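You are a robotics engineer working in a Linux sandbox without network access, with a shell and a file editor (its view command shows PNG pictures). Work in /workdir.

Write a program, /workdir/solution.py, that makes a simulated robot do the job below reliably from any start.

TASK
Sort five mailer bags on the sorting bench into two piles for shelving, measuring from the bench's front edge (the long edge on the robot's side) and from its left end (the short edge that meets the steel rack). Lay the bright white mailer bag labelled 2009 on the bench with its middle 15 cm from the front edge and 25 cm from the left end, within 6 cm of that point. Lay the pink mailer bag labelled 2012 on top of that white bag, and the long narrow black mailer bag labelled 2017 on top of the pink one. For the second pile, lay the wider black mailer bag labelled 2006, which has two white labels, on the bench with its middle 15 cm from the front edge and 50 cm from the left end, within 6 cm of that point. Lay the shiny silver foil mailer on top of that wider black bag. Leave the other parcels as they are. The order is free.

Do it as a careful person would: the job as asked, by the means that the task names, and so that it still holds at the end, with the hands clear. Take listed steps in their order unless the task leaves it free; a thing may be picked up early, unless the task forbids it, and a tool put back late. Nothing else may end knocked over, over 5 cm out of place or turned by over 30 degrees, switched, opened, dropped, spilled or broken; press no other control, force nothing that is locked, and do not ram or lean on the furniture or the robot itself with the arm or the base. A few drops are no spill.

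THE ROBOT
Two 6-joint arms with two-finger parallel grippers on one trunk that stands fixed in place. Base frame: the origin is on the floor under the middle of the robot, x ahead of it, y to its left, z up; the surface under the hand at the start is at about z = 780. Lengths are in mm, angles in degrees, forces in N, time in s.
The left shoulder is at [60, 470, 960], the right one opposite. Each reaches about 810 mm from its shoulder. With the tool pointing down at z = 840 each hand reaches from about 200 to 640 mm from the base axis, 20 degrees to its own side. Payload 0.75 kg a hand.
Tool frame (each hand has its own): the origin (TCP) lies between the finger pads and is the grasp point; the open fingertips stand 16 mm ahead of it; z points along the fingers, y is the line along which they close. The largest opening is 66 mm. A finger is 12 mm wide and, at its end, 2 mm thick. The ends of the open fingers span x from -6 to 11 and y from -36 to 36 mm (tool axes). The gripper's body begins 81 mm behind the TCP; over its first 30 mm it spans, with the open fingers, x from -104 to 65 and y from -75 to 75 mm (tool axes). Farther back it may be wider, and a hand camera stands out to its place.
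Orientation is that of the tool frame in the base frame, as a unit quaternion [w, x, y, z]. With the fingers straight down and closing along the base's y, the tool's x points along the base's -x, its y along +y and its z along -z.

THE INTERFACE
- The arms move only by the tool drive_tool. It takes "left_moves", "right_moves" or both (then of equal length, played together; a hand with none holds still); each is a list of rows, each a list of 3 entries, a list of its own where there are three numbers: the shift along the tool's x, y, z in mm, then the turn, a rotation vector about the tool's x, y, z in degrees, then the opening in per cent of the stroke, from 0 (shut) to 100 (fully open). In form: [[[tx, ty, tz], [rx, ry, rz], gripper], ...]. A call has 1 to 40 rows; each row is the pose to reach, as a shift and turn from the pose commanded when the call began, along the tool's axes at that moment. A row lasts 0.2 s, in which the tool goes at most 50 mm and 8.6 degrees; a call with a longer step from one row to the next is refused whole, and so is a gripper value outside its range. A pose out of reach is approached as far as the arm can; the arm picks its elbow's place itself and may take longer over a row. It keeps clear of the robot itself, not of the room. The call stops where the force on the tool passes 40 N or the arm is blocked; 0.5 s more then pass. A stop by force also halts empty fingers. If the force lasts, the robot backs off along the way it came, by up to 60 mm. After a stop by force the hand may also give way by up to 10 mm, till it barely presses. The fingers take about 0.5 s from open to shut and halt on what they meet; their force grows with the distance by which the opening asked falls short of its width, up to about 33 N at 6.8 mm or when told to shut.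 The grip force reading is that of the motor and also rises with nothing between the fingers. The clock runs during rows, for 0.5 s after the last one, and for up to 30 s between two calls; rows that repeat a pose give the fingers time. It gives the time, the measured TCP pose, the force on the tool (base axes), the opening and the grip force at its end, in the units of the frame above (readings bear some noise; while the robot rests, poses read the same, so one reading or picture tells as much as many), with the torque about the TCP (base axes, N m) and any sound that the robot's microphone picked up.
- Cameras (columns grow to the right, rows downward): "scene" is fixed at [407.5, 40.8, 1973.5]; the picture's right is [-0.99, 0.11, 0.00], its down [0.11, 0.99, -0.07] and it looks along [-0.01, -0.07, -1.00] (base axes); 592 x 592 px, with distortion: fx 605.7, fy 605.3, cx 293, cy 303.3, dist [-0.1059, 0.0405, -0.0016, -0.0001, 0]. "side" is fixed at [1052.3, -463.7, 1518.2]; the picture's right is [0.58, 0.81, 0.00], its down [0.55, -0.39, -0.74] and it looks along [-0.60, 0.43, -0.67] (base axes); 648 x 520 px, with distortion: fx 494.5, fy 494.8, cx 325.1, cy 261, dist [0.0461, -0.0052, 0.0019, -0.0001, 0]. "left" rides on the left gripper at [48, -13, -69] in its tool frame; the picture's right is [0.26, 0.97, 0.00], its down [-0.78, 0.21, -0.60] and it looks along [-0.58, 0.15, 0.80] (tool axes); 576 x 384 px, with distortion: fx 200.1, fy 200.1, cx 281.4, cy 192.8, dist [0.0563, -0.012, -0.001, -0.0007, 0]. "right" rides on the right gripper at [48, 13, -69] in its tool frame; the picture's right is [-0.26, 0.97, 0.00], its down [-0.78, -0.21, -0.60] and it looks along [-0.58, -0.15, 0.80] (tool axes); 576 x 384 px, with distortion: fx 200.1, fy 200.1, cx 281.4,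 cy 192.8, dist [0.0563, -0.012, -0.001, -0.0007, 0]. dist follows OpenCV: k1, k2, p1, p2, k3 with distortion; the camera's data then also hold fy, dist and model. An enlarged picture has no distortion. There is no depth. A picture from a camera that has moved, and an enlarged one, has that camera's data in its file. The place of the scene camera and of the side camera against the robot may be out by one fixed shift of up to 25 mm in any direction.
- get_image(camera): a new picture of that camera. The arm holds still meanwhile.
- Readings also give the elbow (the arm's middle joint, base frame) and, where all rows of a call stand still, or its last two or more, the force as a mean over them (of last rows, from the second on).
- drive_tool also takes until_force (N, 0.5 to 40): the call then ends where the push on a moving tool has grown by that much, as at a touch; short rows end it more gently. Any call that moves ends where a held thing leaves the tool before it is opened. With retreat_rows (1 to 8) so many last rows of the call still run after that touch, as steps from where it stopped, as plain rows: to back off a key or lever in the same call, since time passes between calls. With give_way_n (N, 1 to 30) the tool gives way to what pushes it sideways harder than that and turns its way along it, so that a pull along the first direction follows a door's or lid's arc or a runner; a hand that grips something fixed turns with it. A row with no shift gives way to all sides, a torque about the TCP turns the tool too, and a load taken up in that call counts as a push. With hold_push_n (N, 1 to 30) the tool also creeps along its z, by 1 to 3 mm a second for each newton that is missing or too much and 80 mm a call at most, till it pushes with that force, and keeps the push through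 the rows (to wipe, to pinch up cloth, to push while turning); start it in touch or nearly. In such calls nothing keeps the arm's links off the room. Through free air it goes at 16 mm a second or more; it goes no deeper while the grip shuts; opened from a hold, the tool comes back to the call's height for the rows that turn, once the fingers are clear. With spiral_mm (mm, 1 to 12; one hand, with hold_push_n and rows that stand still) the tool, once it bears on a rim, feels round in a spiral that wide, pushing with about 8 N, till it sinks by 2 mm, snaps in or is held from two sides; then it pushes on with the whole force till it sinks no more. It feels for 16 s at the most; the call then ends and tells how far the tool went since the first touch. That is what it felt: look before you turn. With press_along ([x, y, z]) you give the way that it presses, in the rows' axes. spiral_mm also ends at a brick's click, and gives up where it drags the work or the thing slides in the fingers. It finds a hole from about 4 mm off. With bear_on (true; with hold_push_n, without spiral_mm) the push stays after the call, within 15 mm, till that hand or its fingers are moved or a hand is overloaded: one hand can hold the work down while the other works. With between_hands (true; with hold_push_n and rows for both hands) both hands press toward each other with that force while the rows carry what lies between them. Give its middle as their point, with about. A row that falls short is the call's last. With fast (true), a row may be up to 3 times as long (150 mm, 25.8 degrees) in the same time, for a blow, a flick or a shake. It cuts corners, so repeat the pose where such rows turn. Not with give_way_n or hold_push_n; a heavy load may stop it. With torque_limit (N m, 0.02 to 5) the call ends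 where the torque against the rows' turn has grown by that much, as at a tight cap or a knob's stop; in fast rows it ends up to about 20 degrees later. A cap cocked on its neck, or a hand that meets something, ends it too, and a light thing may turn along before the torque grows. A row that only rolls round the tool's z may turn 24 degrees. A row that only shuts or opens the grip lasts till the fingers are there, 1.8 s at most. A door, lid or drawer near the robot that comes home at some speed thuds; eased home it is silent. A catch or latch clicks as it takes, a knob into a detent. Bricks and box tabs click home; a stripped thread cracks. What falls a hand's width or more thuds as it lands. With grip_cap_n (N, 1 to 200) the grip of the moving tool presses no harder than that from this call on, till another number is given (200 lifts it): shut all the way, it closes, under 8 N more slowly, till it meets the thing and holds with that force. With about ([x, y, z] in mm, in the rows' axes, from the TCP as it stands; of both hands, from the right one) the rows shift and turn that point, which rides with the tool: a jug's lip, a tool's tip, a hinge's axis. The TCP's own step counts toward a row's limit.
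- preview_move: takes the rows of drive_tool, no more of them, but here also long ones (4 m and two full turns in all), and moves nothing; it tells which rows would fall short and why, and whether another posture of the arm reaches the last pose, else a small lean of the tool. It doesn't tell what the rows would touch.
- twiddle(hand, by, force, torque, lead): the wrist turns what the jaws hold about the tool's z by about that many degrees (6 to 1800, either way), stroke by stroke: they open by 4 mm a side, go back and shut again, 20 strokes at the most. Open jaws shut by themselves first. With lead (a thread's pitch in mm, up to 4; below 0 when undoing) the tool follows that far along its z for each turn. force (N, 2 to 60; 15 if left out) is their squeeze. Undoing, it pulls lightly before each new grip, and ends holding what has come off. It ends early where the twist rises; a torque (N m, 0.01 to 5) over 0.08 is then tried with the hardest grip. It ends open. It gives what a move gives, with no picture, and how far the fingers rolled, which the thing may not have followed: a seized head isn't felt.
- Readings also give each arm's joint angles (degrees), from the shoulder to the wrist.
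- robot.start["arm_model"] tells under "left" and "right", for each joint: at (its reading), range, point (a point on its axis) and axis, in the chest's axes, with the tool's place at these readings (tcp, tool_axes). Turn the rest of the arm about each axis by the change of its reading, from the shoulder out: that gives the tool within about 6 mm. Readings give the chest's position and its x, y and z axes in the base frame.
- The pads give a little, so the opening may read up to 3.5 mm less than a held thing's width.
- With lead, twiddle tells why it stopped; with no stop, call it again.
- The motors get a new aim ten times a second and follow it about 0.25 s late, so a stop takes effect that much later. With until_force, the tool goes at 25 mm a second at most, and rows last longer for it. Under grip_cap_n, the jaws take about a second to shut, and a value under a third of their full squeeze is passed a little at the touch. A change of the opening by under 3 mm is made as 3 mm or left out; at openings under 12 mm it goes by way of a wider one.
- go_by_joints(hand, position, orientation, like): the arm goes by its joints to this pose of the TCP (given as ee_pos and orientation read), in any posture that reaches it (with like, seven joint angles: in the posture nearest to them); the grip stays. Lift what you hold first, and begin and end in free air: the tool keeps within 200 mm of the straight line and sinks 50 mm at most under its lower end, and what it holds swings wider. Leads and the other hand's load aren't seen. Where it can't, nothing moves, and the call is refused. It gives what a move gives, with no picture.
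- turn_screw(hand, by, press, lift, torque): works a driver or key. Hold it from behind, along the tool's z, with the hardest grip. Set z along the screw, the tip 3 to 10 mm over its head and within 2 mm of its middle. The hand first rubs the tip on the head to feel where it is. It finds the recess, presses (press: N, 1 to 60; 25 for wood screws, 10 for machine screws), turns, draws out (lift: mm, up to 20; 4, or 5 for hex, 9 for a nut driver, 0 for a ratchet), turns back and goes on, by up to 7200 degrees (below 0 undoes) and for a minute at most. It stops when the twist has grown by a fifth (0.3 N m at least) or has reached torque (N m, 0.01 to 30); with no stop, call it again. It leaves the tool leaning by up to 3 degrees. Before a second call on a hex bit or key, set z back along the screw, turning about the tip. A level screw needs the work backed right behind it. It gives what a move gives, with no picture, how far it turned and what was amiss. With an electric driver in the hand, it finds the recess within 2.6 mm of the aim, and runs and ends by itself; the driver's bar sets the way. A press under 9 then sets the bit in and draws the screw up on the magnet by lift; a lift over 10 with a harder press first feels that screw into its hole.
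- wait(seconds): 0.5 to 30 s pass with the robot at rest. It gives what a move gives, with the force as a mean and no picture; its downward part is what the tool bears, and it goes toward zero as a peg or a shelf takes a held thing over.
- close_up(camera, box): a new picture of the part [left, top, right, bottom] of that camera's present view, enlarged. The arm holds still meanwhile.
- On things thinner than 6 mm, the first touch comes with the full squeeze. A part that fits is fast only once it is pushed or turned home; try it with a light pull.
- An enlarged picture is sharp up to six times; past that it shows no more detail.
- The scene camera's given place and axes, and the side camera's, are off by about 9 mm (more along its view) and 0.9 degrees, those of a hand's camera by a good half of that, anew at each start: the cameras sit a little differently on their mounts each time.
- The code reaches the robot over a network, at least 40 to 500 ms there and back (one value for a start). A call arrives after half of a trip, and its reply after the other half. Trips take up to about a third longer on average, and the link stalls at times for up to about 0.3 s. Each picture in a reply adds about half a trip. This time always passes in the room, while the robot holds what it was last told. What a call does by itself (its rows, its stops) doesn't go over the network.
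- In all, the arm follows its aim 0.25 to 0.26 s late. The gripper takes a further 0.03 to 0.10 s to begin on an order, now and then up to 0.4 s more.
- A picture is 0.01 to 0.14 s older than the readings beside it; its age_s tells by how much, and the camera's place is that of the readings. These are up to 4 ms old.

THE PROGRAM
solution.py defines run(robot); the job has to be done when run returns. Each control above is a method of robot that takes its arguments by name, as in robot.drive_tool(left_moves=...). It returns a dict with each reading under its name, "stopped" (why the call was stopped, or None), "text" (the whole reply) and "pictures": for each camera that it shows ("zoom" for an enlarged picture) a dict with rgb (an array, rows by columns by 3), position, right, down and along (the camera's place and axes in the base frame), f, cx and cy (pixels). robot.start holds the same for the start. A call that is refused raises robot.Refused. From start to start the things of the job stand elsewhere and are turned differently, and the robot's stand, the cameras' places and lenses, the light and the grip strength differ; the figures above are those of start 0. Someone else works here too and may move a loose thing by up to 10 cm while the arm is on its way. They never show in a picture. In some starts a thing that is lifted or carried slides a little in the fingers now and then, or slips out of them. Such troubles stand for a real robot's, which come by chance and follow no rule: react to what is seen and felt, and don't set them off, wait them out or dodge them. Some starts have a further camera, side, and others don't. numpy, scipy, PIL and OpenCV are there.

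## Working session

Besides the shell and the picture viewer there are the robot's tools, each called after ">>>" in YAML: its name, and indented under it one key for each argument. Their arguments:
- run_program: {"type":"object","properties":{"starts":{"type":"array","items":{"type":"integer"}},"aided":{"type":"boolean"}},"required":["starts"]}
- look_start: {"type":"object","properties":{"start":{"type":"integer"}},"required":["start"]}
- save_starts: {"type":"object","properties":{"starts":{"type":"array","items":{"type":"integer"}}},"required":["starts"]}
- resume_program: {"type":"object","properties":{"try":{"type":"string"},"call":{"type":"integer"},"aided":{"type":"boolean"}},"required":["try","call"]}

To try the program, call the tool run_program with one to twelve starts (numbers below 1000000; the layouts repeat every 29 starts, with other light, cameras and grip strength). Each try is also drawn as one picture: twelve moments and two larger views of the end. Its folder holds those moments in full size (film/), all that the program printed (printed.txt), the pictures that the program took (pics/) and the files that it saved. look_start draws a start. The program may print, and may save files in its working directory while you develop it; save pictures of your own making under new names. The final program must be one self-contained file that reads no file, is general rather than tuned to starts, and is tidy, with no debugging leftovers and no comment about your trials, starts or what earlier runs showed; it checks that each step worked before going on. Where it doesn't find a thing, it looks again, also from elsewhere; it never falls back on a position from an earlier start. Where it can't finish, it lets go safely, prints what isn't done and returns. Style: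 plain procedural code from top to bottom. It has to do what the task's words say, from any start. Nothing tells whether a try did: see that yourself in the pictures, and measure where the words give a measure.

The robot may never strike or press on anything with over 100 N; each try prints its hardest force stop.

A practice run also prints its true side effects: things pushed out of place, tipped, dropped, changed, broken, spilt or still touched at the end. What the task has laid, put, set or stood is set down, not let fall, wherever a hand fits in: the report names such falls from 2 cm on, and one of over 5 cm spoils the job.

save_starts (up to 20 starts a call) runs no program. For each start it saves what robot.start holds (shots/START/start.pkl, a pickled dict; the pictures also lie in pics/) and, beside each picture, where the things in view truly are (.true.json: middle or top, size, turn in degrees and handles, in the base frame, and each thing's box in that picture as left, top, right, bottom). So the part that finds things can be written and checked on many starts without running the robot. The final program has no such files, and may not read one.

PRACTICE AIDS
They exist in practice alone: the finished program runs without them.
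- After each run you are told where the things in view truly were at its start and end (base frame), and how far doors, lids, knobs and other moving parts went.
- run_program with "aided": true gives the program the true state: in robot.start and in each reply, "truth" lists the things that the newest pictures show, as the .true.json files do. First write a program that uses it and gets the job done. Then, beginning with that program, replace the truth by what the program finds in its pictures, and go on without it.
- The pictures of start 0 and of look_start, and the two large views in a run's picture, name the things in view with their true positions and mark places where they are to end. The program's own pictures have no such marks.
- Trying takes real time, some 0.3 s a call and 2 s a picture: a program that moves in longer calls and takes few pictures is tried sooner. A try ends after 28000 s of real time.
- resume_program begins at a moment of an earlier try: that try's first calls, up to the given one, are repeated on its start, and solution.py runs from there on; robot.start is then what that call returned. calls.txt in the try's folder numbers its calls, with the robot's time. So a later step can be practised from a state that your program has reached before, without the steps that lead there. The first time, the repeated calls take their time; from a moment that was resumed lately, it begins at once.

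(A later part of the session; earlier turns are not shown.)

View /workdir/dev/sheet.png

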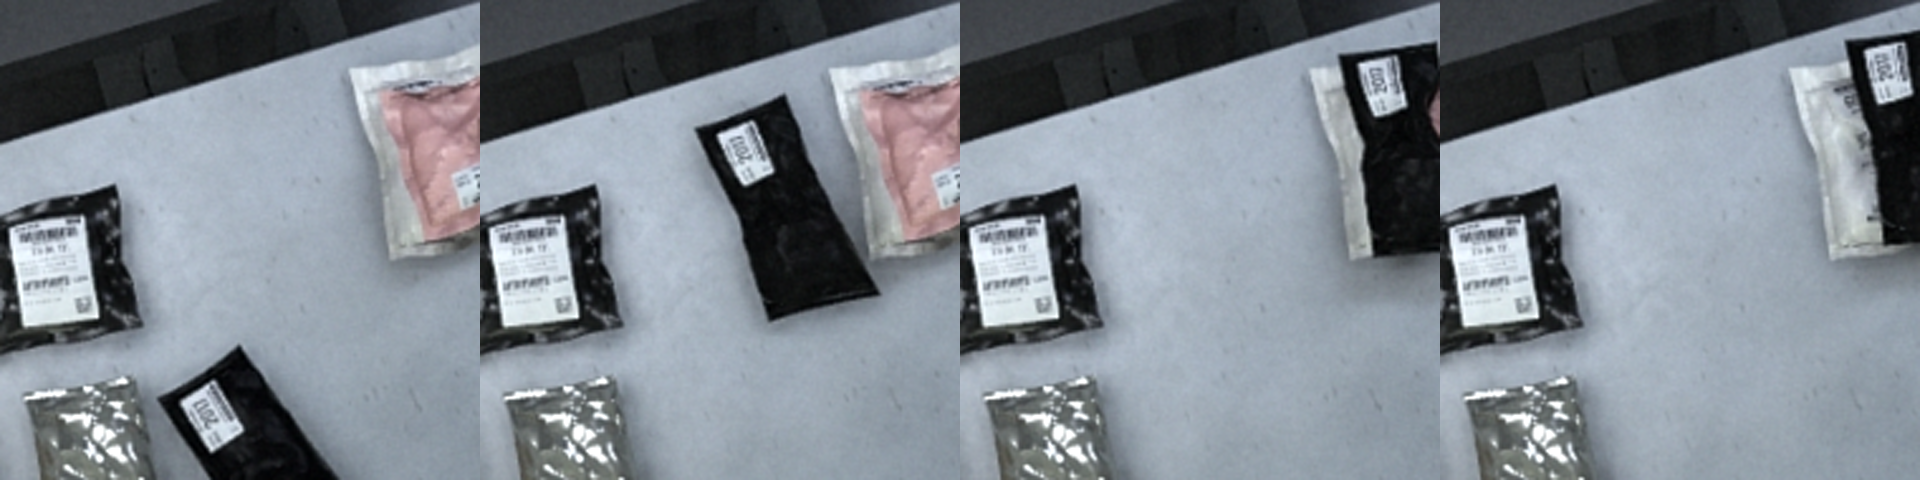

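```bash
cd /workdir && wc -l dev/main.py && sed -n 1,420p dev/main.py
```

```text
815 dev/main.py
"""Sort five mailer bags on the bench into two piles.

The scene camera finds the bench's edges and the bags. Each bag is pinched at
its middle from above, carried low and set down, and a new picture after every
move decides what comes next. Lengths are in mm, angles in degrees.
"""
import cv2
import numpy as np
from scipy.spatial.transform import Rotation

# ---------------------------------------------------------------- the job

BENCH_Z = 780.0
BENCH_DEPTH = 750.0
RACK_DEPTH = 280.0                # this far from the front edge, the rack is near the bench's left end
SEAM = 16.0                       # height of a lying bag's outline over what bears it

# Outline, thickness and colour of each bag, the push in N with which open fingers raise a fold of it,
# and what it is to lie on: another bag, or a point on the bench (from the front edge, from the left end).
BAGS = {
    "white": dict(size=(212, 152), thick=42, colour="white", push=13, on=(150, 250), title="white bag 2009"),
    "pink": dict(size=(165, 132), thick=33, colour="pink", push=16, on="white", title="pink bag 2012"),
    "long": dict(size=(230, 108), thick=38, colour="black", push=18, on="pink", title="long black bag 2017"),
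    "wide": dict(size=(202, 162), thick=34, colour="black", push=13, on=(150, 500), title="wide black bag 2006"),
    "foil": dict(size=(190, 118), thick=30, colour="foil", push=13, on="wide", title="foil mailer"),
}

# How much a spot of each colour speaks for a bag's lying there.
LOOKS = {
    "white": dict(white=1.0, label=1.0, foil=0.2, other=0.1, bench=-1.0, black=-0.5, pink=-0.5, card=-1.0),
    "pink": dict(white=0.0, label=0.0, foil=0.0, other=-0.2, bench=-1.0, black=-0.5, pink=1.0, card=-1.0),
    "long": dict(white=-0.1, label=-0.1, foil=-0.1, other=0.1, bench=-1.0, black=1.0, pink=-0.7, card=-1.0),
    "wide": dict(white=0.5, label=0.5, foil=0.1, other=0.4, bench=-1.0, black=1.0, pink=-0.7, card=-1.0),
    "foil": dict(white=0.2, label=0.1, foil=1.0, other=0.2, bench=-1.0, black=-0.5, pink=-0.7, card=-1.0),
}

MOST_TRIES = 9                    # moves spent on any one bag
PILE_PUSH = 9.5                   # N; a harder push on a pile would pinch the bag below as well

# Rise and opening, stage by stage. Film can cling to a fingertip, and comes off if the fingers move as they rise.
RELEASE = ((0, 60), (29, 60), (29, 100), (49, 100), (49, 45), (49, 100), (90, 100))

# ---------------------------------------------------------------- the robot

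SHOULDER = {"left": np.array([60.0, 470.0, 960.0]), "right": np.array([60.0, -470.0, 960.0])}
PARK = {"left": np.array([250.0, 640.0, 1020.0]), "right": np.array([250.0, -640.0, 1020.0])}
LOOKOUT = {"left": np.array([350.0, 130.0, 1170.0]), "right": np.array([350.0, -260.0, 1170.0])}
TRAVEL_Z = 985.0
UPPER_ARM, FOREARM, HAND, FINGERTIP = 306.0, 300.0, 200.0, 16.0
STRETCH = 586.0                   # farthest comfortable place of the wrist from the shoulder
EASY_REACH, FAR_REACH = 640.0, 715.0
DOWN = np.diag([-1.0, 1.0, -1.0])
UP = np.array([0.0, 0.0, 1.0])

# Corners of the gripper's body, in tool axes.
BODY = np.array([[x, y, z] for z in (-81.0, -125.0)
                 for x, y in ((-104, -35), (-104, 35), (-35, -75), (-35, 75), (65, -75), (65, 75))])

# Top views cover this grid of base frame points.
CELL = 3.0
GRID = np.stack(np.meshgrid(np.arange(60, 1000, CELL), np.arange(-700, 700, CELL), indexing="ij"), -1)


# ---------------------------------------------------------------- geometry

def ramp(value, low, high):
    """0 at low, 1 at high, and level beyond them."""
    return np.clip((value - low) / (high - low), 0.0, 1.0)


def unit(angle):
    return np.array([np.cos(np.radians(angle)), np.sin(np.radians(angle))])


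def fold(angle):
    """The angle between two lines, from -90 to 90."""
    return (angle + 90.0) % 180.0 - 90.0


def turn(axis, angle):
    return Rotation.from_euler(axis, angle, degrees=True).as_matrix()


def at_height(xy, z):
    return np.concatenate([xy, np.full(xy.shape[:-1] + (1,), z)], -1)


def tool_axes(yaw, lean=0.0):
    """Fingers down, leaning out toward yaw, and closing level across it."""
    return turn("z", yaw) @ turn("y", -lean) @ DOWN


def heading(hand, xy):
    return np.degrees(np.arctan2(xy[1] - SHOULDER[hand][1], xy[0] - SHOULDER[hand][0]))


def reach(hand, xy):
    return np.linalg.norm(xy - SHOULDER[hand][:2], axis=-1)


def comfortable(hand, position, axes):
    """Whether the arm takes this pose without stretching out or straightening its wrist."""
    wrist = position - HAND * axes[:, 2] - SHOULDER[hand]
    span = np.linalg.norm(wrist)
    if not 200.0 < span < STRETCH:
        return False
    rise = np.degrees(np.arcsin(wrist[2] / span))
    bend = np.degrees(np.arccos((FOREARM ** 2 + span ** 2 - UPPER_ARM ** 2) / (2 * FOREARM * span)))
    out, up = unit(rise - bend)
    forearm = np.append(out * wrist[:2] / np.linalg.norm(wrist[:2]), up)
    return forearm @ axes[:, 2] < np.cos(np.radians(18.0))


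def reachable_pose(hand, position, axes, opening):
    """The pose, drawn toward the shoulder as far as the arm needs."""
    wrist = position - HAND * axes[:, 2] - SHOULDER[hand]
    most = np.sqrt(max(STRETCH ** 2 - wrist[2] ** 2, 0.0))
    return position - np.append(wrist[:2], 0.0) * max(0.0, 1.0 - most / np.linalg.norm(wrist[:2])), axes, opening


def inside(points, middle, angle, size):
    """How deep points lie within a rectangle (below 0: outside it)."""
    offset = points - middle
    return np.minimum(size[0] / 2 - np.abs(offset @ unit(angle)), size[1] / 2 - np.abs(offset @ unit(angle + 90)))


def on_bench(job, points):
    """Distance of points from the bench's front edge and from its left end."""
    offset = points - job["corner"]
    return offset @ unit(job["angle"]), offset @ unit(job["angle"] - 90)


def footprint(job, name, points=GRID):
    bag = job["bags"][name]
    return inside(points, bag["at"], bag["angle"], BAGS[name]["size"])


def overlap(job, name, middle, angle, other):
    """The area in mm2 that a bag lying at middle shares with another bag."""
    shared = (inside(GRID, middle, angle, BAGS[name]["size"]) > 5) & (footprint(job, other) > 5)
    return shared.sum() * CELL ** 2


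def laid_before(job, name):
    """The known bags that can lie under this one."""
    return [other for other in job["order"][:job["order"].index(name)] if other in job["bags"]]


def lying_on(job, name):
    """The bags that lie on this one, the topmost last."""
    bag = job["bags"][name]
    return [other for other in job["order"][job["order"].index(name) + 1:]
            if other in job["bags"] and overlap(job, name, bag["at"], bag["angle"], other) > 1500]


def bearing_height(job, name, xy):
    """The height over the bench of what bears a bag whose middle is at xy."""
    return max([0.0] + [(job["bags"][other]["level"] + BAGS[other]["thick"]) * ramp(footprint(job, other, xy), -25, 25)
                        for other in laid_before(job, name)])


# ---------------------------------------------------------------- moving the hands
# A pose is (position, axes, opening); job["aim"] holds each hand's last one.

def measured(job, hand):
    w, x, y, z = job["reading"][hand + "_orientation"]
    return np.array(job["reading"][hand + "_ee_pos"], float), Rotation.from_quat([x, y, z, w]).as_matrix()


def glide(start, end, step=40.0, swing=7.0):
    """Poses that lead from start to end, easing in and out."""
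    spin = Rotation.from_matrix(start[1].T @ end[1]).as_rotvec()
    rows = max(np.linalg.norm(end[0] - start[0]) / step, np.degrees(np.linalg.norm(spin)) / swing)
    weights = np.ones(int(np.ceil(rows + 1.0)))
    weights[[0, -1]] = 0.5
    return [(start[0] + (end[0] - start[0]) * part, start[1] @ Rotation.from_rotvec(spin * part).as_matrix(), end[2])
            for part in np.cumsum(weights) / weights.sum()]


def drive(job, hand, poses):
    """Play poses on one hand. Gives why it did not get to the last one, or None."""
    for first in range(0, len(poses), 40):
        part = poses[first:first + 40]
        origin, axes, _ = job["aim"][hand]
        rows = [[(axes.T @ (position - origin)).tolist(),
                 Rotation.from_matrix(axes.T @ goal).as_rotvec(degrees=True).tolist(), float(opening)]
                for position, goal, opening in part]
        try:
            job["reading"] = job["robot"].drive_tool(**{hand + "_moves": rows})
        except job["robot"].Refused:
            return "refused"
        if job["reading"]["stopped"]:
            job["aim"][hand] = (*measured(job, hand), part[-1][2])
            return job["reading"]["stopped"]
        job["aim"][hand] = part[-1]
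    return "fell short" if np.linalg.norm(measured(job, hand)[0] - poses[-1][0]) > 60 else None


def go(job, hand, *stations, step=48.0):
    poses = [job["aim"][hand]]
    for station in stations:
        poses += glide(poses[-1], station, step)
    return drive(job, hand, poses[1:])


def gate(job, hand, xy, axes, opening):
    """The pose over the front of the bench from which xy is reached straight on, clear of the rack."""
    back = max(0.0, on_bench(job, xy)[0] - 170.0)
    return reachable_pose(hand, at_height(xy - back * unit(job["angle"]), TRAVEL_Z), axes, opening)


def park(job, hand):
    """Take the empty hand out of the cameras' way."""
    home = (PARK[hand], tool_axes(heading(hand, PARK[hand])), 100)
    for _ in range(2):
        position, axes, opening = job["aim"][hand]
        low = "corner" in job and position[2] < TRAVEL_Z - 15
        if not go(job, hand, *([gate(job, hand, position[:2], axes, opening)] if low else []), home):
            break
    # An absolute move restores the arm's usual posture and ends any drift between aim and command.
    x, y, z, w = Rotation.from_matrix(home[1]).as_quat()
    try:
        job["reading"] = job["robot"].go_by_joints(hand=hand, position=home[0].tolist(), orientation=[w, x, y, z],
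                                                   like=list(job["robot"].start[hand + "_joint angles"]))
        job["aim"][hand] = (*measured(job, hand), 100) if job["reading"]["stopped"] else home
    except job["robot"].Refused:
        job["aim"][hand] = (*measured(job, hand), 100)


# ---------------------------------------------------------------- pictures

def project(camera, points):
    offset = np.asarray(points, float) - camera["position"]
    depth = np.maximum(offset @ camera["along"], 1.0)
    x, y = offset @ camera["right"] / depth, offset @ camera["down"] / depth
    if "dist" in camera:
        k1, k2, p1, p2, k3 = camera["dist"]
        r2 = np.minimum(x * x + y * y, 3.2)
        k = 1 + k1 * r2 + k2 * r2 ** 2 + k3 * r2 ** 3
        x, y = x * k + 2 * p1 * x * y + p2 * (r2 + 2 * x * x), y * k + p1 * (r2 + 2 * y * y) + 2 * p2 * x * y
    return np.stack([camera["f"] * x + camera["cx"], camera.get("fy", camera["f"]) * y + camera["cy"]], -1)


def along_sight(camera, points, z):
    """Where the lines of sight through these points meet the level z."""
    eye = np.asarray(camera["position"], float)
    return eye[:2] + (points[..., :2] - eye[:2]) * (z - eye[2]) / (points[..., 2:] - eye[2])


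def top_view(camera, z, grid=GRID):
    """The picture laid out on the level z, and which cells it shows."""
    pixel = project(camera, at_height(grid, z)).astype(np.float32)
    height, width = camera["rgb"].shape[:2]
    seen = (pixel > 1).all(-1) & (pixel[..., 0] < width - 2) & (pixel[..., 1] < height - 2)
    rgb = cv2.GaussianBlur(camera["rgb"].astype(np.float32), (0, 0), 0.6)
    return cv2.remap(rgb, pixel[..., 0], pixel[..., 1], cv2.INTER_LINEAR, borderMode=cv2.BORDER_REPLICATE), seen


def blur(image, mm):
    return cv2.GaussianBlur(image.astype(np.float32), (0, 0), mm / CELL)


def sample(image, points):
    cell = ((points - GRID[0, 0]) / CELL).astype(np.float32)
    return cv2.remap(image.astype(np.float32), cell[..., 1], cell[..., 0], cv2.INTER_LINEAR)


def match(image, angle, size, rim=0.0):
    """For each cell, the sum of image over a rectangle around it (or its rim), per rectangle's area."""
    half = int(np.hypot(*size) / 2 / CELL + 1.5 * rim / CELL) + 2
    cells = np.stack(np.meshgrid(*[np.arange(-half, half + 1) * CELL] * 2, indexing="ij"), -1)
    depth = inside(cells, np.zeros(2), angle, size)
    shape = ramp(depth, -5, -9) * ramp(depth, -rim - 4, -rim) if rim else ramp(depth, -4, 4)
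    total = cv2.filter2D(image.astype(np.float32), -1, shape.astype(np.float32), borderType=cv2.BORDER_CONSTANT)
    return total * CELL ** 2 / (size[0] * size[1])


def behind_arms(job, camera):
    """The cells of a top view that the arms hide."""
    hidden = np.zeros(GRID.shape[:2], np.uint8)
    ball = np.vstack([np.eye(3), -np.eye(3), np.array(np.meshgrid(*[[-0.6, 0.6]] * 3)).reshape(3, -1).T])
    for hand in SHOULDER:
        position, axes = measured(job, hand)
        elbow, wrist = np.array(job["reading"][hand + "_elbow"], float), position - HAND * axes[:, 2]
        body = position + BODY @ axes.T
        tips = position + np.array([[0, -36, FINGERTIP], [0, 36, FINGERTIP]]) @ axes.T
        parts = [([tip, tip - 45 * axes[:, 2]], 10) for tip in tips]
        parts += [(body, 12), (np.vstack([body[2:], tips]), 12), ([position - 100 * axes[:, 2], wrist], 55),
                  ([wrist, elbow], 55), ([elbow, SHOULDER[hand]], 70)]
        for ends, radius in parts:
            points = (np.array(ends)[:, None] + radius * ball).reshape(-1, 3)
            if points[:, 2].max() < camera["position"][2] - 2:
                cells = (along_sight(camera, points, BENCH_Z + SEAM) - GRID[0, 0]) / CELL
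                cv2.fillConvexPoly(hidden, cv2.convexHull(cells[:, ::-1].astype(np.int32)), 1)
    return hidden > 0


def take_picture(job, name):
    """A new picture. A hand goes up over the bench for its own and comes back."""
    if name in SHOULDER:
        go(job, name, (LOOKOUT[name], tool_axes(0.0, 10.0), 100))
    camera = dict(job["robot"].get_image(camera=name)["pictures"][name])
    camera["position"] = np.asarray(camera["position"], float) + (job["shift"] if name == "scene" else 0.0)
    camera["hidden"] = behind_arms(job, camera)
    if name in SHOULDER:
        park(job, name)
    return camera


def spare_cameras(job):
    return [name for name in ("side", "left", "right") if name in job["robot"].start["pictures"]]


# ---------------------------------------------------------------- finding the bench and the bags

def find_bench(camera):
    """The bench's front left corner, the direction of its depth, and how clear the edges are (0 to 1)."""
    rgb, seen = top_view(camera, BENCH_Z)
    seen &= ~camera["hidden"]
    light = np.log(rgb.mean(-1) + 4)
    middle = seen & (np.abs(GRID[..., 0] - 520) < 220) & (np.abs(GRID[..., 1]) < 280)
    if not middle.any():
        return None, None, 0.0
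    light -= np.percentile(light[middle], 60)

    def best_edge(origin, inward, along, offsets, span):
        points = origin + offsets[:, None, None] * inward + span[None, :, None] * along
        within, beyond = sample(light, points + 4 * inward), sample(light, points - 4 * inward)
        step = 0.7 * ramp(np.abs(within - beyond), 0, 0.25) + 0.3 * ramp(within - beyond, 0, 0.8)
        like_bench = ramp(np.maximum(np.abs(sample(light, points + 15 * inward)), np.abs(within)), 0.6, 0.3)
        score = (step * like_bench * np.where(within > beyond, 1.0, 0.5) * (sample(seen, points) > 0.99)).mean(1)
        score = np.convolve(score, np.hanning(7) / 3, "same")
        return score.max(), offsets[score.argmax()]

    front_score, front, angle = max(
        (*best_edge(np.zeros(2), unit(a), unit(a + 90), np.arange(100.0, 400), np.arange(-450.0, 300, 6)), a)
        for a in np.arange(-12, 12.1, 0.5))
    end_score, end = max(
        best_edge(front * unit(angle), unit(angle + a - 90), unit(angle + a), np.arange(-650.0, -150),
                  np.arange(10.0, BENCH_DEPTH - 40, 6)) for a in (-1.0, -0.5, 0.0, 0.5, 1.0))
    return front * unit(angle) + end * unit(angle - 90), angle, min(front_score, end_score)


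def colours(job, camera):
    """For each colour, how far each cell of the top view has it, judged against the bare bench."""
    rgb, seen = top_view(camera, BENCH_Z + SEAM)
    seen &= ~camera["hidden"]
    logs = np.log(rgb + 4)
    tone = np.dstack([logs.mean(-1), logs[..., 0] - logs[..., 1], logs[..., :2].mean(-1) - logs[..., 2]])
    rough = np.sqrt(blur((tone[..., 0] - blur(tone[..., 0], 6)) ** 2, 8))
    grain = np.sqrt(blur((tone[..., 0] - blur(tone[..., 0], 3)) ** 2, 4))
    depth, across = on_bench(job, GRID)
    bench = seen & (depth > 10) & (depth < BENCH_DEPTH - 30) & (across > 10)

    if bench.any():
        # Take off the tone of the bare bench, which changes slowly across the picture.
        plain = bench & (rough <= np.percentile(rough[bench], 45))
        smooth = blur(tone, 4)
        x, y = (GRID[..., 0] - 550) / 400, GRID[..., 1] / 600
        terms = np.dstack([np.ones_like(x), x, y, x * x, x * y, y * y])
        bare = np.median(smooth[plain], 0)
        for tolerance in (0.3, 0.15, 0.1, 0.07):
            error = np.abs(smooth - bare)
            good = plain & (error[..., 0] < tolerance) & (error[..., 1:].max(-1) < 0.03)
            rows = terms[good]
            bare = terms @ np.linalg.solve(rows.T @ rows + np.diag([1e-6] + [20.0] * 5), rows.T @ smooth[good])
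        tone -= bare

    light, red, yellow = blur(tone[..., 0], 2), blur(tone[..., 1], 3), blur(tone[..., 2], 3)
    dusky = ramp(blur(tone[..., 0], 8), 0.02, -0.12)
    tests = {
        "black": ramp(light, -0.95, -1.35),
        "card": np.maximum(ramp(yellow - red, 0.08, 0.16) * ramp(red, 0.12, 0.2), ramp(red, 0.5, 0.6)),
        "pink": ramp(red, 0.10, 0.18),
        "foil": ramp(yellow, 0.035, 0.06) * np.maximum(dusky, ramp(yellow, 0.07, 0.1)) * ramp(rough, 0.03, 0.06),
        "white": (ramp(yellow, 0.015, 0.035) * ramp(light, -0.45, -0.25)
                  * np.maximum(ramp(light, 0.0, 0.1), ramp(rough, 0.015, 0.035))),
        "label": ramp(light, 0.08, 0.16) * np.maximum(ramp(light, 0.15, 0.25), ramp(rough, 0.015, 0.035)),
        "bench": ramp(light, -0.7, -0.4) * ramp(np.abs(yellow), 0.06, 0.04) * ramp(grain, 0.08, 0.04),
        "other": 1.0,
    }
    rest, shares = seen.astype(np.float32), {}
    for colour, test in tests.items():
        shares[colour] = rest * test
        rest = rest - shares[colour]
    return shares


def likeness(name, shares):
    return sum(weight * shares[colour] for colour, weight in LOOKS[name].items())


def outline_in_view(job, camera, name):
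    """How deep each cell of a top view lies within a bag as it is known."""
    level = job["bags"][name]["level"]
    return footprint(job, name, along_sight(camera, at_height(GRID, BENCH_Z + SEAM), BENCH_Z + SEAM + level))


def fit_bag(job, camera, shares, name):
    """The outline that fits a bag best in the top view, or None if the picture does not bear it out."""
    known = job["bags"].get(name)
    level = known["level"] if known else 0.0
    eye = camera["position"][2] - BENCH_Z - SEAM
    size = np.array(BAGS[name]["size"]) * eye / (eye - level)
    depth, across = on_bench(job, GRID)
    beside = (depth < -5) | (across < -5)
    visible = sum(shares.values())

    # What other things account for says little about this bag.
    explained = job["clutter"] * (1.0 if known else 0.0)
    for other in laid_before(job, name):
        explained = np.maximum(explained, likeness(other, shares) * (outline_in_view(job, camera, other) > -5))
    support = likeness(name, shares)
    support = np.where(beside, np.minimum(support, 0.0) - 0.2, np.minimum(support, support * (1.0 - 0.75 * explained)))
    spill = shares[BAGS[name]["colour"]] * ~beside

    nearest = np.minimum(*[reach(hand, GRID) for hand in SHOULDER])
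    prior = -ramp(nearest, 780, 880) - ramp(np.minimum(depth, across), 20, 0)
    away = np.full(GRID.shape[:2], np.inf)
    if known:
```

```bash
cd /workdir && sed -n 420,830p dev/main.py
```

```text
    if known:
        expected = along_sight(camera, at_height(known["at"], BENCH_Z + SEAM + level), BENCH_Z + SEAM)
        away = np.linalg.norm(GRID - expected, axis=-1)
        prior -= 0.06 * ramp(away, 0, 60) + 0.15 * ramp(away, 60, 400)
        # Near where it was last seen, it may well lie under an arm or another bag.
        support += 0.45 * (1.0 - visible) * ramp(outline_in_view(job, camera, name), -130, -90)
    if name == "wide":
        # Its two labels tell it from other dark things.
        labels = match(shares["white"] + shares["label"], 0, (130, 130))
        prior -= 0.6 * ramp(labels, 0.2, 0.05) * ramp(away, 60, 150)

    def attempt(angle):
        score = blur(match(support, angle, size) - 1.2 * match(spill, angle, size, 22.0), 4)
        cell = np.unravel_index((score + prior).argmax(), score.shape)
        turned = ramp(abs(fold(angle - known["angle"])), 0, 30) if known else 0.0
        return score[cell] + prior[cell] - 0.03 * turned, angle, cell, score[cell]

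    coarse = max(attempt(angle) for angle in range(-90, 90, 12))[1]
    _, angle, cell, score = max(attempt(coarse + change) for change in (-8, -4, 0, 4, 8))
    outline = inside(GRID, GRID[cell], angle, size)
    shown = visible[outline > 0].mean()
    if score < (0.27 if away[cell] < 160 else 0.05 + 0.4 * shown):
        return None
    return dict(middle=GRID[cell], angle=float(angle), shown=float(shown), outline=outline)


def survey(job, camera, names):
    """The bags' places, with those of the named ones as this picture shows them, and the named ones it lacks."""
    shares, fits = colours(job, camera), {}
    for name in reversed(job["order"]):
        if name in names:
            fits[name] = fit_bag(job, camera, shares, name)
            outline = fits[name] and fits[name]["outline"]
        else:
            outline = outline_in_view(job, camera, name) if name in job["bags"] else None
        if outline is not None:
            shares = {colour: share * ramp(outline, -2, -6) for colour, share in shares.items()}

    # From the bottom up: the higher a bag lies, the nearer it is to the camera than the top view has it.
    new = dict(job, bags=dict(job["bags"]))
    for name in filter(fits.get, job["order"]):
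        seen_at = at_height(fits[name]["middle"], BENCH_Z + SEAM)
        level = job["bags"][name]["level"] if name in job["bags"] else 0.0
        for _ in range(4):
            level = bearing_height(new, name, along_sight(camera, seen_at, BENCH_Z + SEAM + level))
        new["bags"][name] = dict(at=along_sight(camera, seen_at, BENCH_Z + SEAM + level), level=level,
                                 angle=fits[name]["angle"], shown=fits[name]["shown"])
    return new["bags"], [name for name in names if not fits[name]]


def spare_picture(job, name, trusted):
    """A picture from another camera, shifted so that it agrees with the scene camera about the trusted bags."""
    camera = take_picture(job, name)
    if trusted:
        bags, lacking = survey(job, camera, trusted)
        errors = [job["bags"][bag]["at"] - bags[bag]["at"] for bag in trusted
                  if bag not in lacking and bags[bag]["shown"] > 0.6]
        if errors:
            camera["position"] += np.append(np.median(errors, 0), 0.0)
    return camera


def locate_bench(job):
    """Find the bench's edges, from elsewhere if the scene camera does not show them. True if found."""
    for name in ["scene"] + spare_cameras(job):
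        corner, angle, clearness = find_bench(spare_picture(job, name, [] if name == "scene" else list(job["bags"])))
        if clearness > 0.3:
            job["corner"], job["angle"] = corner, angle
            return True
    return False


def locate_bags(job):
    """Bring the bags' places up to date, from elsewhere for those that the scene camera does not show."""
    scene = take_picture(job, "scene")
    job["bags"], lacking = survey(job, scene, list(BAGS))
    # A bag under another one stays where it was last seen.
    lacking = [name for name in lacking if name not in job["bags"] or not lying_on(job, name)]
    for name in spare_cameras(job):
        if lacking:
            camera = spare_picture(job, name, [bag for bag in job["bags"] if bag not in lacking])
            job["bags"], lacking = survey(job, camera, lacking)
    for name in lacking:
        job["bags"].pop(name, None)

    job["clutter"] = blur(1.0 - colours(job, scene)["bench"], 6) > 0.6
    for name in job["bags"]:
        job["clutter"] &= outline_in_view(job, scene, name) < -12


# ---------------------------------------------------------------- camera to hand

def fingertip_offset(job, hand, spot):
    """Show the fingers to the scene camera, open and shut. Gives their place as read less their place as seen."""
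    axes = tool_axes(job["angle"], 58.0)
    position = at_height(spot, BENCH_Z + 110.0)
    if go(job, hand, (position + 90 * UP, tool_axes(job["angle"], 30.0), 100), (position, axes, 100), step=40.0):
        return None
    scene = job["robot"].start["pictures"]["scene"]
    corners = project(scene, position + np.array([[x, y, 0.0] for x in (-90, 90) for y in (-90, 90)]))
    height, width = scene["rgb"].shape[:2]
    box = np.clip([*corners.min(0), *corners.max(0)], 0, [width, height] * 2).astype(int).tolist()
    if min(box[2] - box[0], box[3] - box[1]) < 30:
        return None
    views = []
    for opening in (100, 0):
        if drive(job, hand, [(position, axes, opening)] * 3):
            return None
        views.append(job["robot"].close_up(camera="scene", box=box)["pictures"]["zoom"])
    position, axes = measured(job, hand)
    tip = position + FINGERTIP * axes[:, 2]

    # The shut fingers are what has turned dark; their tips are its foremost point.
    grid = tip[:2] + np.stack(np.meshgrid(*[np.arange(-80.0, 80.0)] * 2, indexing="ij"), -1)
    (spread, seen), (shut, _) = [top_view(view, tip[2], grid) for view in views]
    darker = cv2.GaussianBlur(np.log(spread.mean(-1) + 4) - np.log(shut.mean(-1) + 4), (0, 0), 0.8) > 0.35
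    count, labels, stats, _ = cv2.connectedComponentsWithStats((darker & seen).astype(np.uint8))
    if count < 2 or stats[1:, cv2.CC_STAT_AREA].max() < 150:
        return None
    fingers = grid[labels == 1 + stats[1:, cv2.CC_STAT_AREA].argmax()]
    forward = tip[:2] - along_sight(scene, tip - 30 * axes[:, 2], tip[2])
    ahead = fingers @ forward / np.linalg.norm(forward)
    offset = tip[:2] - fingers[ahead > ahead.max() - 4].mean(0)
    return offset if np.linalg.norm(offset) < 70 else None


def calibrate(job):
    """Correct the scene camera's place by where it sees the fingertips over bare bench."""
    depth, across = on_bench(job, GRID)
    taken = job["clutter"] | (depth < 0) | (across < 0)
    for name in job["bags"]:
        taken |= footprint(job, name) > 0
    room = cv2.distanceTransform((~taken).astype(np.uint8), cv2.DIST_L2, 3) * CELL
    offsets = []
    for hand in SHOULDER:
        aside = np.abs(GRID[..., 1] - SHOULDER[hand][1])
        merit = np.minimum(room, 110) - np.abs(GRID[..., 0] - 430) * 0.3 - np.abs(aside - 400) * 0.3
        merit[(depth > RACK_DEPTH) | (reach(hand, GRID) > EASY_REACH)] = -np.inf
        offset = fingertip_offset(job, hand, GRID[np.unravel_index(merit.argmax(), merit.shape)])
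        park(job, hand)
        if offset is not None:
            offsets.append(offset)
    if offsets:
        job["shift"] = np.append(np.mean(offsets, 0), 0.0)
        for bag in job["bags"].values():
            bag["at"] = bag["at"] + job["shift"][:2]


# ---------------------------------------------------------------- moving a bag

def plan_move(job, hand, name, goal, angle, level):
    """How a hand takes a bag to goal: pinch point, yaw, lean and the turn on the way. None if out of reach."""
    bag, size = job["bags"][name], BAGS[name]["size"]
    facing = heading(hand, bag["at"])
    wish = fold(angle - bag["angle"])
    # Best are upright fingers that close across the bag's width, and a bag that ends in line with its base.
    options = []
    for lean in range(0, 49, 3):
        for yaw in facing + np.arange(-90, 91, 10):
            for spin in {wish, wish - 180 * np.sign(wish), 0.7 * wish, 0.4 * wish, 0.0}:
                twist = abs(yaw + spin - heading(hand, goal))
                cost = (lean + 1.5 * max(0, lean - 33) + 0.17 * size[0] / size[1] * abs(fold(yaw - bag["angle"]))
                        + 0.4 * abs(fold(wish - spin)) + 0.05 * abs(spin) + 0.04 * twist + 0.08 * abs(yaw - facing))
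                if twist < 130:
                    options.append((cost, lean, yaw, spin))

    # The soft arm draws in a little as it lets go, less so on a pile that yields.
    draw_in = 10 * ramp(level, 75, 30) * unit(heading(hand, goal))
    best, least = None, np.inf
    for cost, lean, yaw, spin in sorted(options):
        if cost >= least:
            break
        axes, end_axes = tool_axes(yaw, lean), tool_axes(yaw + spin, min(lean, 33))
        for pull in (0, 12, 25, 40, 55, 75, 95):
            pinch = bag["at"] - pull * unit(facing)
            depth, across = on_bench(job, pinch + (BODY @ axes.T)[:, :2])
            if depth.max() > RACK_DEPTH:
                pinch = pinch + max(0.0, 18.0 - across.min()) * unit(job["angle"] - 90)
            place = goal + turn("z", spin)[:2, :2] @ (pinch - bag["at"]) + draw_in
            if (footprint(job, name, pinch) > 15
                    and comfortable(hand, at_height(pinch, BENCH_Z + bag["level"] + 15), axes)
                    and all(comfortable(hand, at_height(place, BENCH_Z + level + z), end_axes) for z in (25, 90))):
                cost += 0.7 * np.linalg.norm(pinch - bag["at"])
                if cost < least:
                    least, best = cost, dict(hand=hand, name=name, goal=goal, level=level, pinch=pinch, place=place,
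                                             yaw=yaw, lean=lean, spin=spin, axes=axes, end_axes=end_axes)
                break
    return best


def height_on_the_way(job, move):
    """The top of the highest other bag that the carried one passes over."""
    bag, highest = job["bags"][move["name"]], 0.0
    for other in set(job["bags"]) - {move["name"]}:
        outline = GRID[footprint(job, other) > 8][::5]
        for part in np.linspace(0, 1, 9):
            middle, angle = bag["at"] + (move["goal"] - bag["at"]) * part, bag["angle"] + move["spin"] * part
            if (inside(outline, middle, angle, BAGS[move["name"]]["size"]) > 0).any():
                highest = max(highest, job["bags"][other]["level"] + BAGS[other]["thick"])
    return highest


def press_on_bag(job, move):
    """Press the open fingers into the bag. True if they are there, and the bag still is."""
    hand, name, pinch = move["hand"], move["name"], move["pinch"]
    bag, axes = job["bags"][name], move["axes"]
    tips_on_bench = BENCH_Z - FINGERTIP * axes[2, 2]
    highest = max(other["level"] for other in job["bags"].values())
    above = reachable_pose(hand, at_height(pinch, tips_on_bench + highest + 85), axes, 100)
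    if go(job, hand, gate(job, hand, pinch, tool_axes(move["yaw"], move["lean"] / 2), 100), above, step=36.0):
        return False

    # The arm is softer far out, so it is aimed deeper there. It then goes on
    # till it meets the push, which on a pile grows with each new try.
    push = np.interp(bag["level"], (0, 25), (BAGS[name]["push"], PILE_PUSH + np.clip(job["tries"][name] - 3, 0, 4)))
    bottom = tips_on_bench + np.interp(reach(hand, pinch), (330, 560), (6, 1))
    z = bottom + 0.85 * bag["level"]
    for _ in range(5):
        if go(job, hand, (at_height(pinch, z), axes, 100), step=22.0):
            if measured(job, hand)[0][2] > z + 25:
                return False
            break
        deeper = min(2.5 * (push - job["reading"][hand + "_contact_force"][2]), z - bottom + 12)
        if deeper < 3:
            break
        z -= deeper

    # Someone may have moved the bag meanwhile. The arm hides much of it, so one doubt in a row is enough.
    bags, _ = survey(job, take_picture(job, "scene"), [name])
    job["doubted"] = not job["doubted"] and np.linalg.norm(bags[name]["at"] - bag["at"]) > 35
    return not job["doubted"]


def carry_bag(job, move):
    """Pinch the bag, carry it and lower it. Notes where it should now be, and whether it was set down."""
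    hand, name, axes, end_axes = move["hand"], move["name"], move["axes"], move["end_axes"]
    bag, pressed = job["bags"][name], job["aim"][hand][0]
    tips_on_bench = BENCH_Z - FINGERTIP * axes[2, 2]
    over = height_on_the_way(job, move)
    carry = tips_on_bench + (over + 58 if over else 22)

    def aloft(xy, facing):
        sag = np.interp(reach(hand, xy), (360, 690), (15, 45))
        return reachable_pose(hand, at_height(xy, carry + sag), facing, 0)

    # All in one call, since the film creeps out of the fingers with time. A row that
    # only shut them would wait for them, so the first rows move by a hair.
    lifted, arrived = aloft(move["pinch"], axes), aloft(move["place"], end_axes)
    lowered = (at_height(move["place"], tips_on_bench + move["level"] + 6), end_axes, 0)
    poses = [(pressed + 0.3 * (row % 2) * UP, axes, 0) for row in range(3)]
    poses += glide(poses[-1], lifted) + glide(lifted, arrived) + glide(arrived, lowered, 30.0)
    # Once the bag is down, the aim comes back up just enough to take the arm's push off it.
    poses += [(lowered[0] + rise * UP, end_axes, 0) for rise in (0, 9, 18)]
    trouble = drive(job, hand, poses)

    position, axes = measured(job, hand)
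    job["order"] = [other for other in job["order"] if other != name] + [name]
    if trouble and np.linalg.norm(position - lowered[0]) > 20:
        level = bearing_height(job, name, position[:2])
        job["bags"][name] = dict(bag, at=position[:2], level=level)
        job["set_down"].discard(name)
        if "left the tool" not in trouble:
            go(job, hand, (at_height(position[:2], min(position[2], tips_on_bench + level + 6)), axes, 0), step=15.0)
        return
    job["bags"][name] = dict(bag, at=move["goal"], level=move["level"], angle=bag["angle"] + move["spin"])
    # Pinched film can read as no opening at all; after a long move the next picture tells if it came along.
    if trouble or job["reading"][hand + "_opening"] > 0.1 or np.linalg.norm(move["goal"] - bag["at"]) > 80:
        job["set_down"].add(name)


def let_go(job, hand):
    """Open the fingers and draw them up out of the bag."""
    position, axes, opening = job["aim"][hand]
    away = (UP - axes[:, 2]) / 2
    for rise, opening in RELEASE if opening == 0 else RELEASE[-1:]:
        pose = reachable_pose(hand, position + rise * away, axes, opening) if rise else (position, axes, opening)
        if go(job, hand, pose, step=25.0):
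            go(job, hand, pose, step=25.0)


# ---------------------------------------------------------------- what to do next

def belong_under(name):
    base = BAGS[name]["on"]
    return belong_under(base) + [base] if base in BAGS else []


def destination(job, name):
    """Where a bag is to lie: its middle, its angle and the height of what bears it."""
    base = BAGS[name]["on"]
    if base in BAGS:
        below = job["bags"][base]
        return below["at"], below["angle"], below["level"] + BAGS[base]["thick"]
    square = job["angle"] + 90 * np.round((job["bags"][name]["angle"] - job["angle"]) / 90)
    return job["corner"] + base[0] * unit(job["angle"]) + base[1] * unit(job["angle"] - 90), square, 0.0


def in_place(job, name):
    """Whether a bag has been set down where it belongs, on the right things and on nothing else."""
    if name not in job["set_down"] or any(other not in job["bags"] for other in belong_under(name) + [name]):
        return False
    beneath = [other for other in laid_before(job, name) if name in lying_on(job, other)]
    if beneath != belong_under(name):
        return False
    # A bag that bears another, or has often been moved, is not taken up again for a small error.
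    tolerance = 45 if lying_on(job, name) or job["tries"][name] >= 4 else 34 if name in ("long", "foil") else 28
    return np.linalg.norm(job["bags"][name]["at"] - destination(job, name)[0]) < tolerance


def free_spot(job, name, hand, next_hand):
    """A bare place on the bench for a bag that hand brings and next_hand fetches."""
    bag = job["bags"][name]
    depth, across = on_bench(job, GRID)
    taken = job["clutter"] | (depth < 0) | (across < np.where(depth > RACK_DEPTH, 100, 30))
    for other in job["bags"]:
        if other != name:
            taken |= footprint(job, other) > -8
        # A bag that is put aside stays for a while, so it keeps off the places of the piles.
        if hand == next_hand and not belong_under(other):
            taken |= inside(GRID, *destination(job, other)[:2], BAGS[other]["size"]) > 0
    near, far = np.sort([reach(hand, GRID), reach(next_hand, GRID)], 0)
    effort = (0.1 * np.linalg.norm(GRID - bag["at"], axis=-1) + np.maximum(near - 590, 0) + np.maximum(far - 590, 0)
              + 5 * np.maximum(far - 690, 0) + 5 * np.maximum(300 - near, 0))
    options = []
    for angle in (bag["angle"], job["angle"], job["angle"] + 90):
        cost = effort + 3000 * match(taken, angle, np.array(BAGS[name]["size"]) + 20.0)
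        cell = np.unravel_index(cost.argmin(), cost.shape)
        options.append((cost[cell] + 0.5 * abs(fold(angle - bag["angle"])), angle, cell))
    _, angle, cell = min(options)
    return GRID[cell], angle, 0.0


def next_move(job, name):
    """The move that brings this bag nearer to its place, or clears the way for it. None if no hand can."""
    goal, angle, level = destination(job, name)
    in_the_way = lying_on(job, name) + [other for other in job["bags"] if other not in belong_under(name) + [name]
                                        and overlap(job, name, goal, angle, other) > 600]
    if in_the_way:
        name = max(in_the_way, key=job["order"].index)
        while lying_on(job, name):
            name = lying_on(job, name)[-1]
    bag = job["bags"][name]
    fetcher = layer = min(SHOULDER, key=lambda hand: reach(hand, bag["at"]))

    move = None
    if not in_the_way:
        layer = min(SHOULDER, key=lambda hand: (reach(hand, goal) > EASY_REACH,
                                                max(reach(hand, bag["at"]), reach(hand, goal))))
        if reach(layer, bag["at"]) < FAR_REACH:
            move = plan_move(job, layer, name, goal, angle, level)
    # Failing that, the nearer hand puts it where the other can take it, or at least draws it closer.
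    closer = bag["at"] - 90 * unit(heading(fetcher, bag["at"]))
    return (move or plan_move(job, fetcher, name, *free_spot(job, name, fetcher, layer))
            or plan_move(job, fetcher, name, closer, bag["angle"], 0.0))


def next_bag(job):
    """The first bag that is not in place and can be laid now, or None."""
    for name in BAGS:
        if (name in job["bags"] and job["tries"][name] < MOST_TRIES and not in_place(job, name)
                and all(in_place(job, other) for other in belong_under(name))):
            return name
    return None


def run(robot):
    job = dict(robot=robot, reading=robot.start, aim={}, shift=np.zeros(3), doubted=False,
               bags={}, clutter=np.zeros(GRID.shape[:2], bool),
               order=list(BAGS),          # a bag can lie only on those before it
               set_down=set(), tries=dict.fromkeys(BAGS, 0))
    for hand in SHOULDER:
        job["aim"][hand] = (*measured(job, hand), 100)
    for hand in SHOULDER:
        park(job, hand)

    if not locate_bench(job):
        print("Not done: the bench's edges were not found, so no bag was moved.")
        return
    locate_bags(job)
    calibrate(job)
    locate_bench(job)
    locate_bags(job)

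    while name := next_bag(job):
        job["tries"][name] += 1
        move = next_move(job, name)
        if move:
            if press_on_bag(job, move):
                carry_bag(job, move)
            let_go(job, move["hand"])
            park(job, move["hand"])
        locate_bags(job)

    undone = [BAGS[name]["title"] + (" is not in place" if name in job["bags"] else " was not found")
              for name in BAGS if not in_place(job, name)]
    print("Not done: " + "; ".join(undone) + "." if undone else "Both piles are laid.")
```

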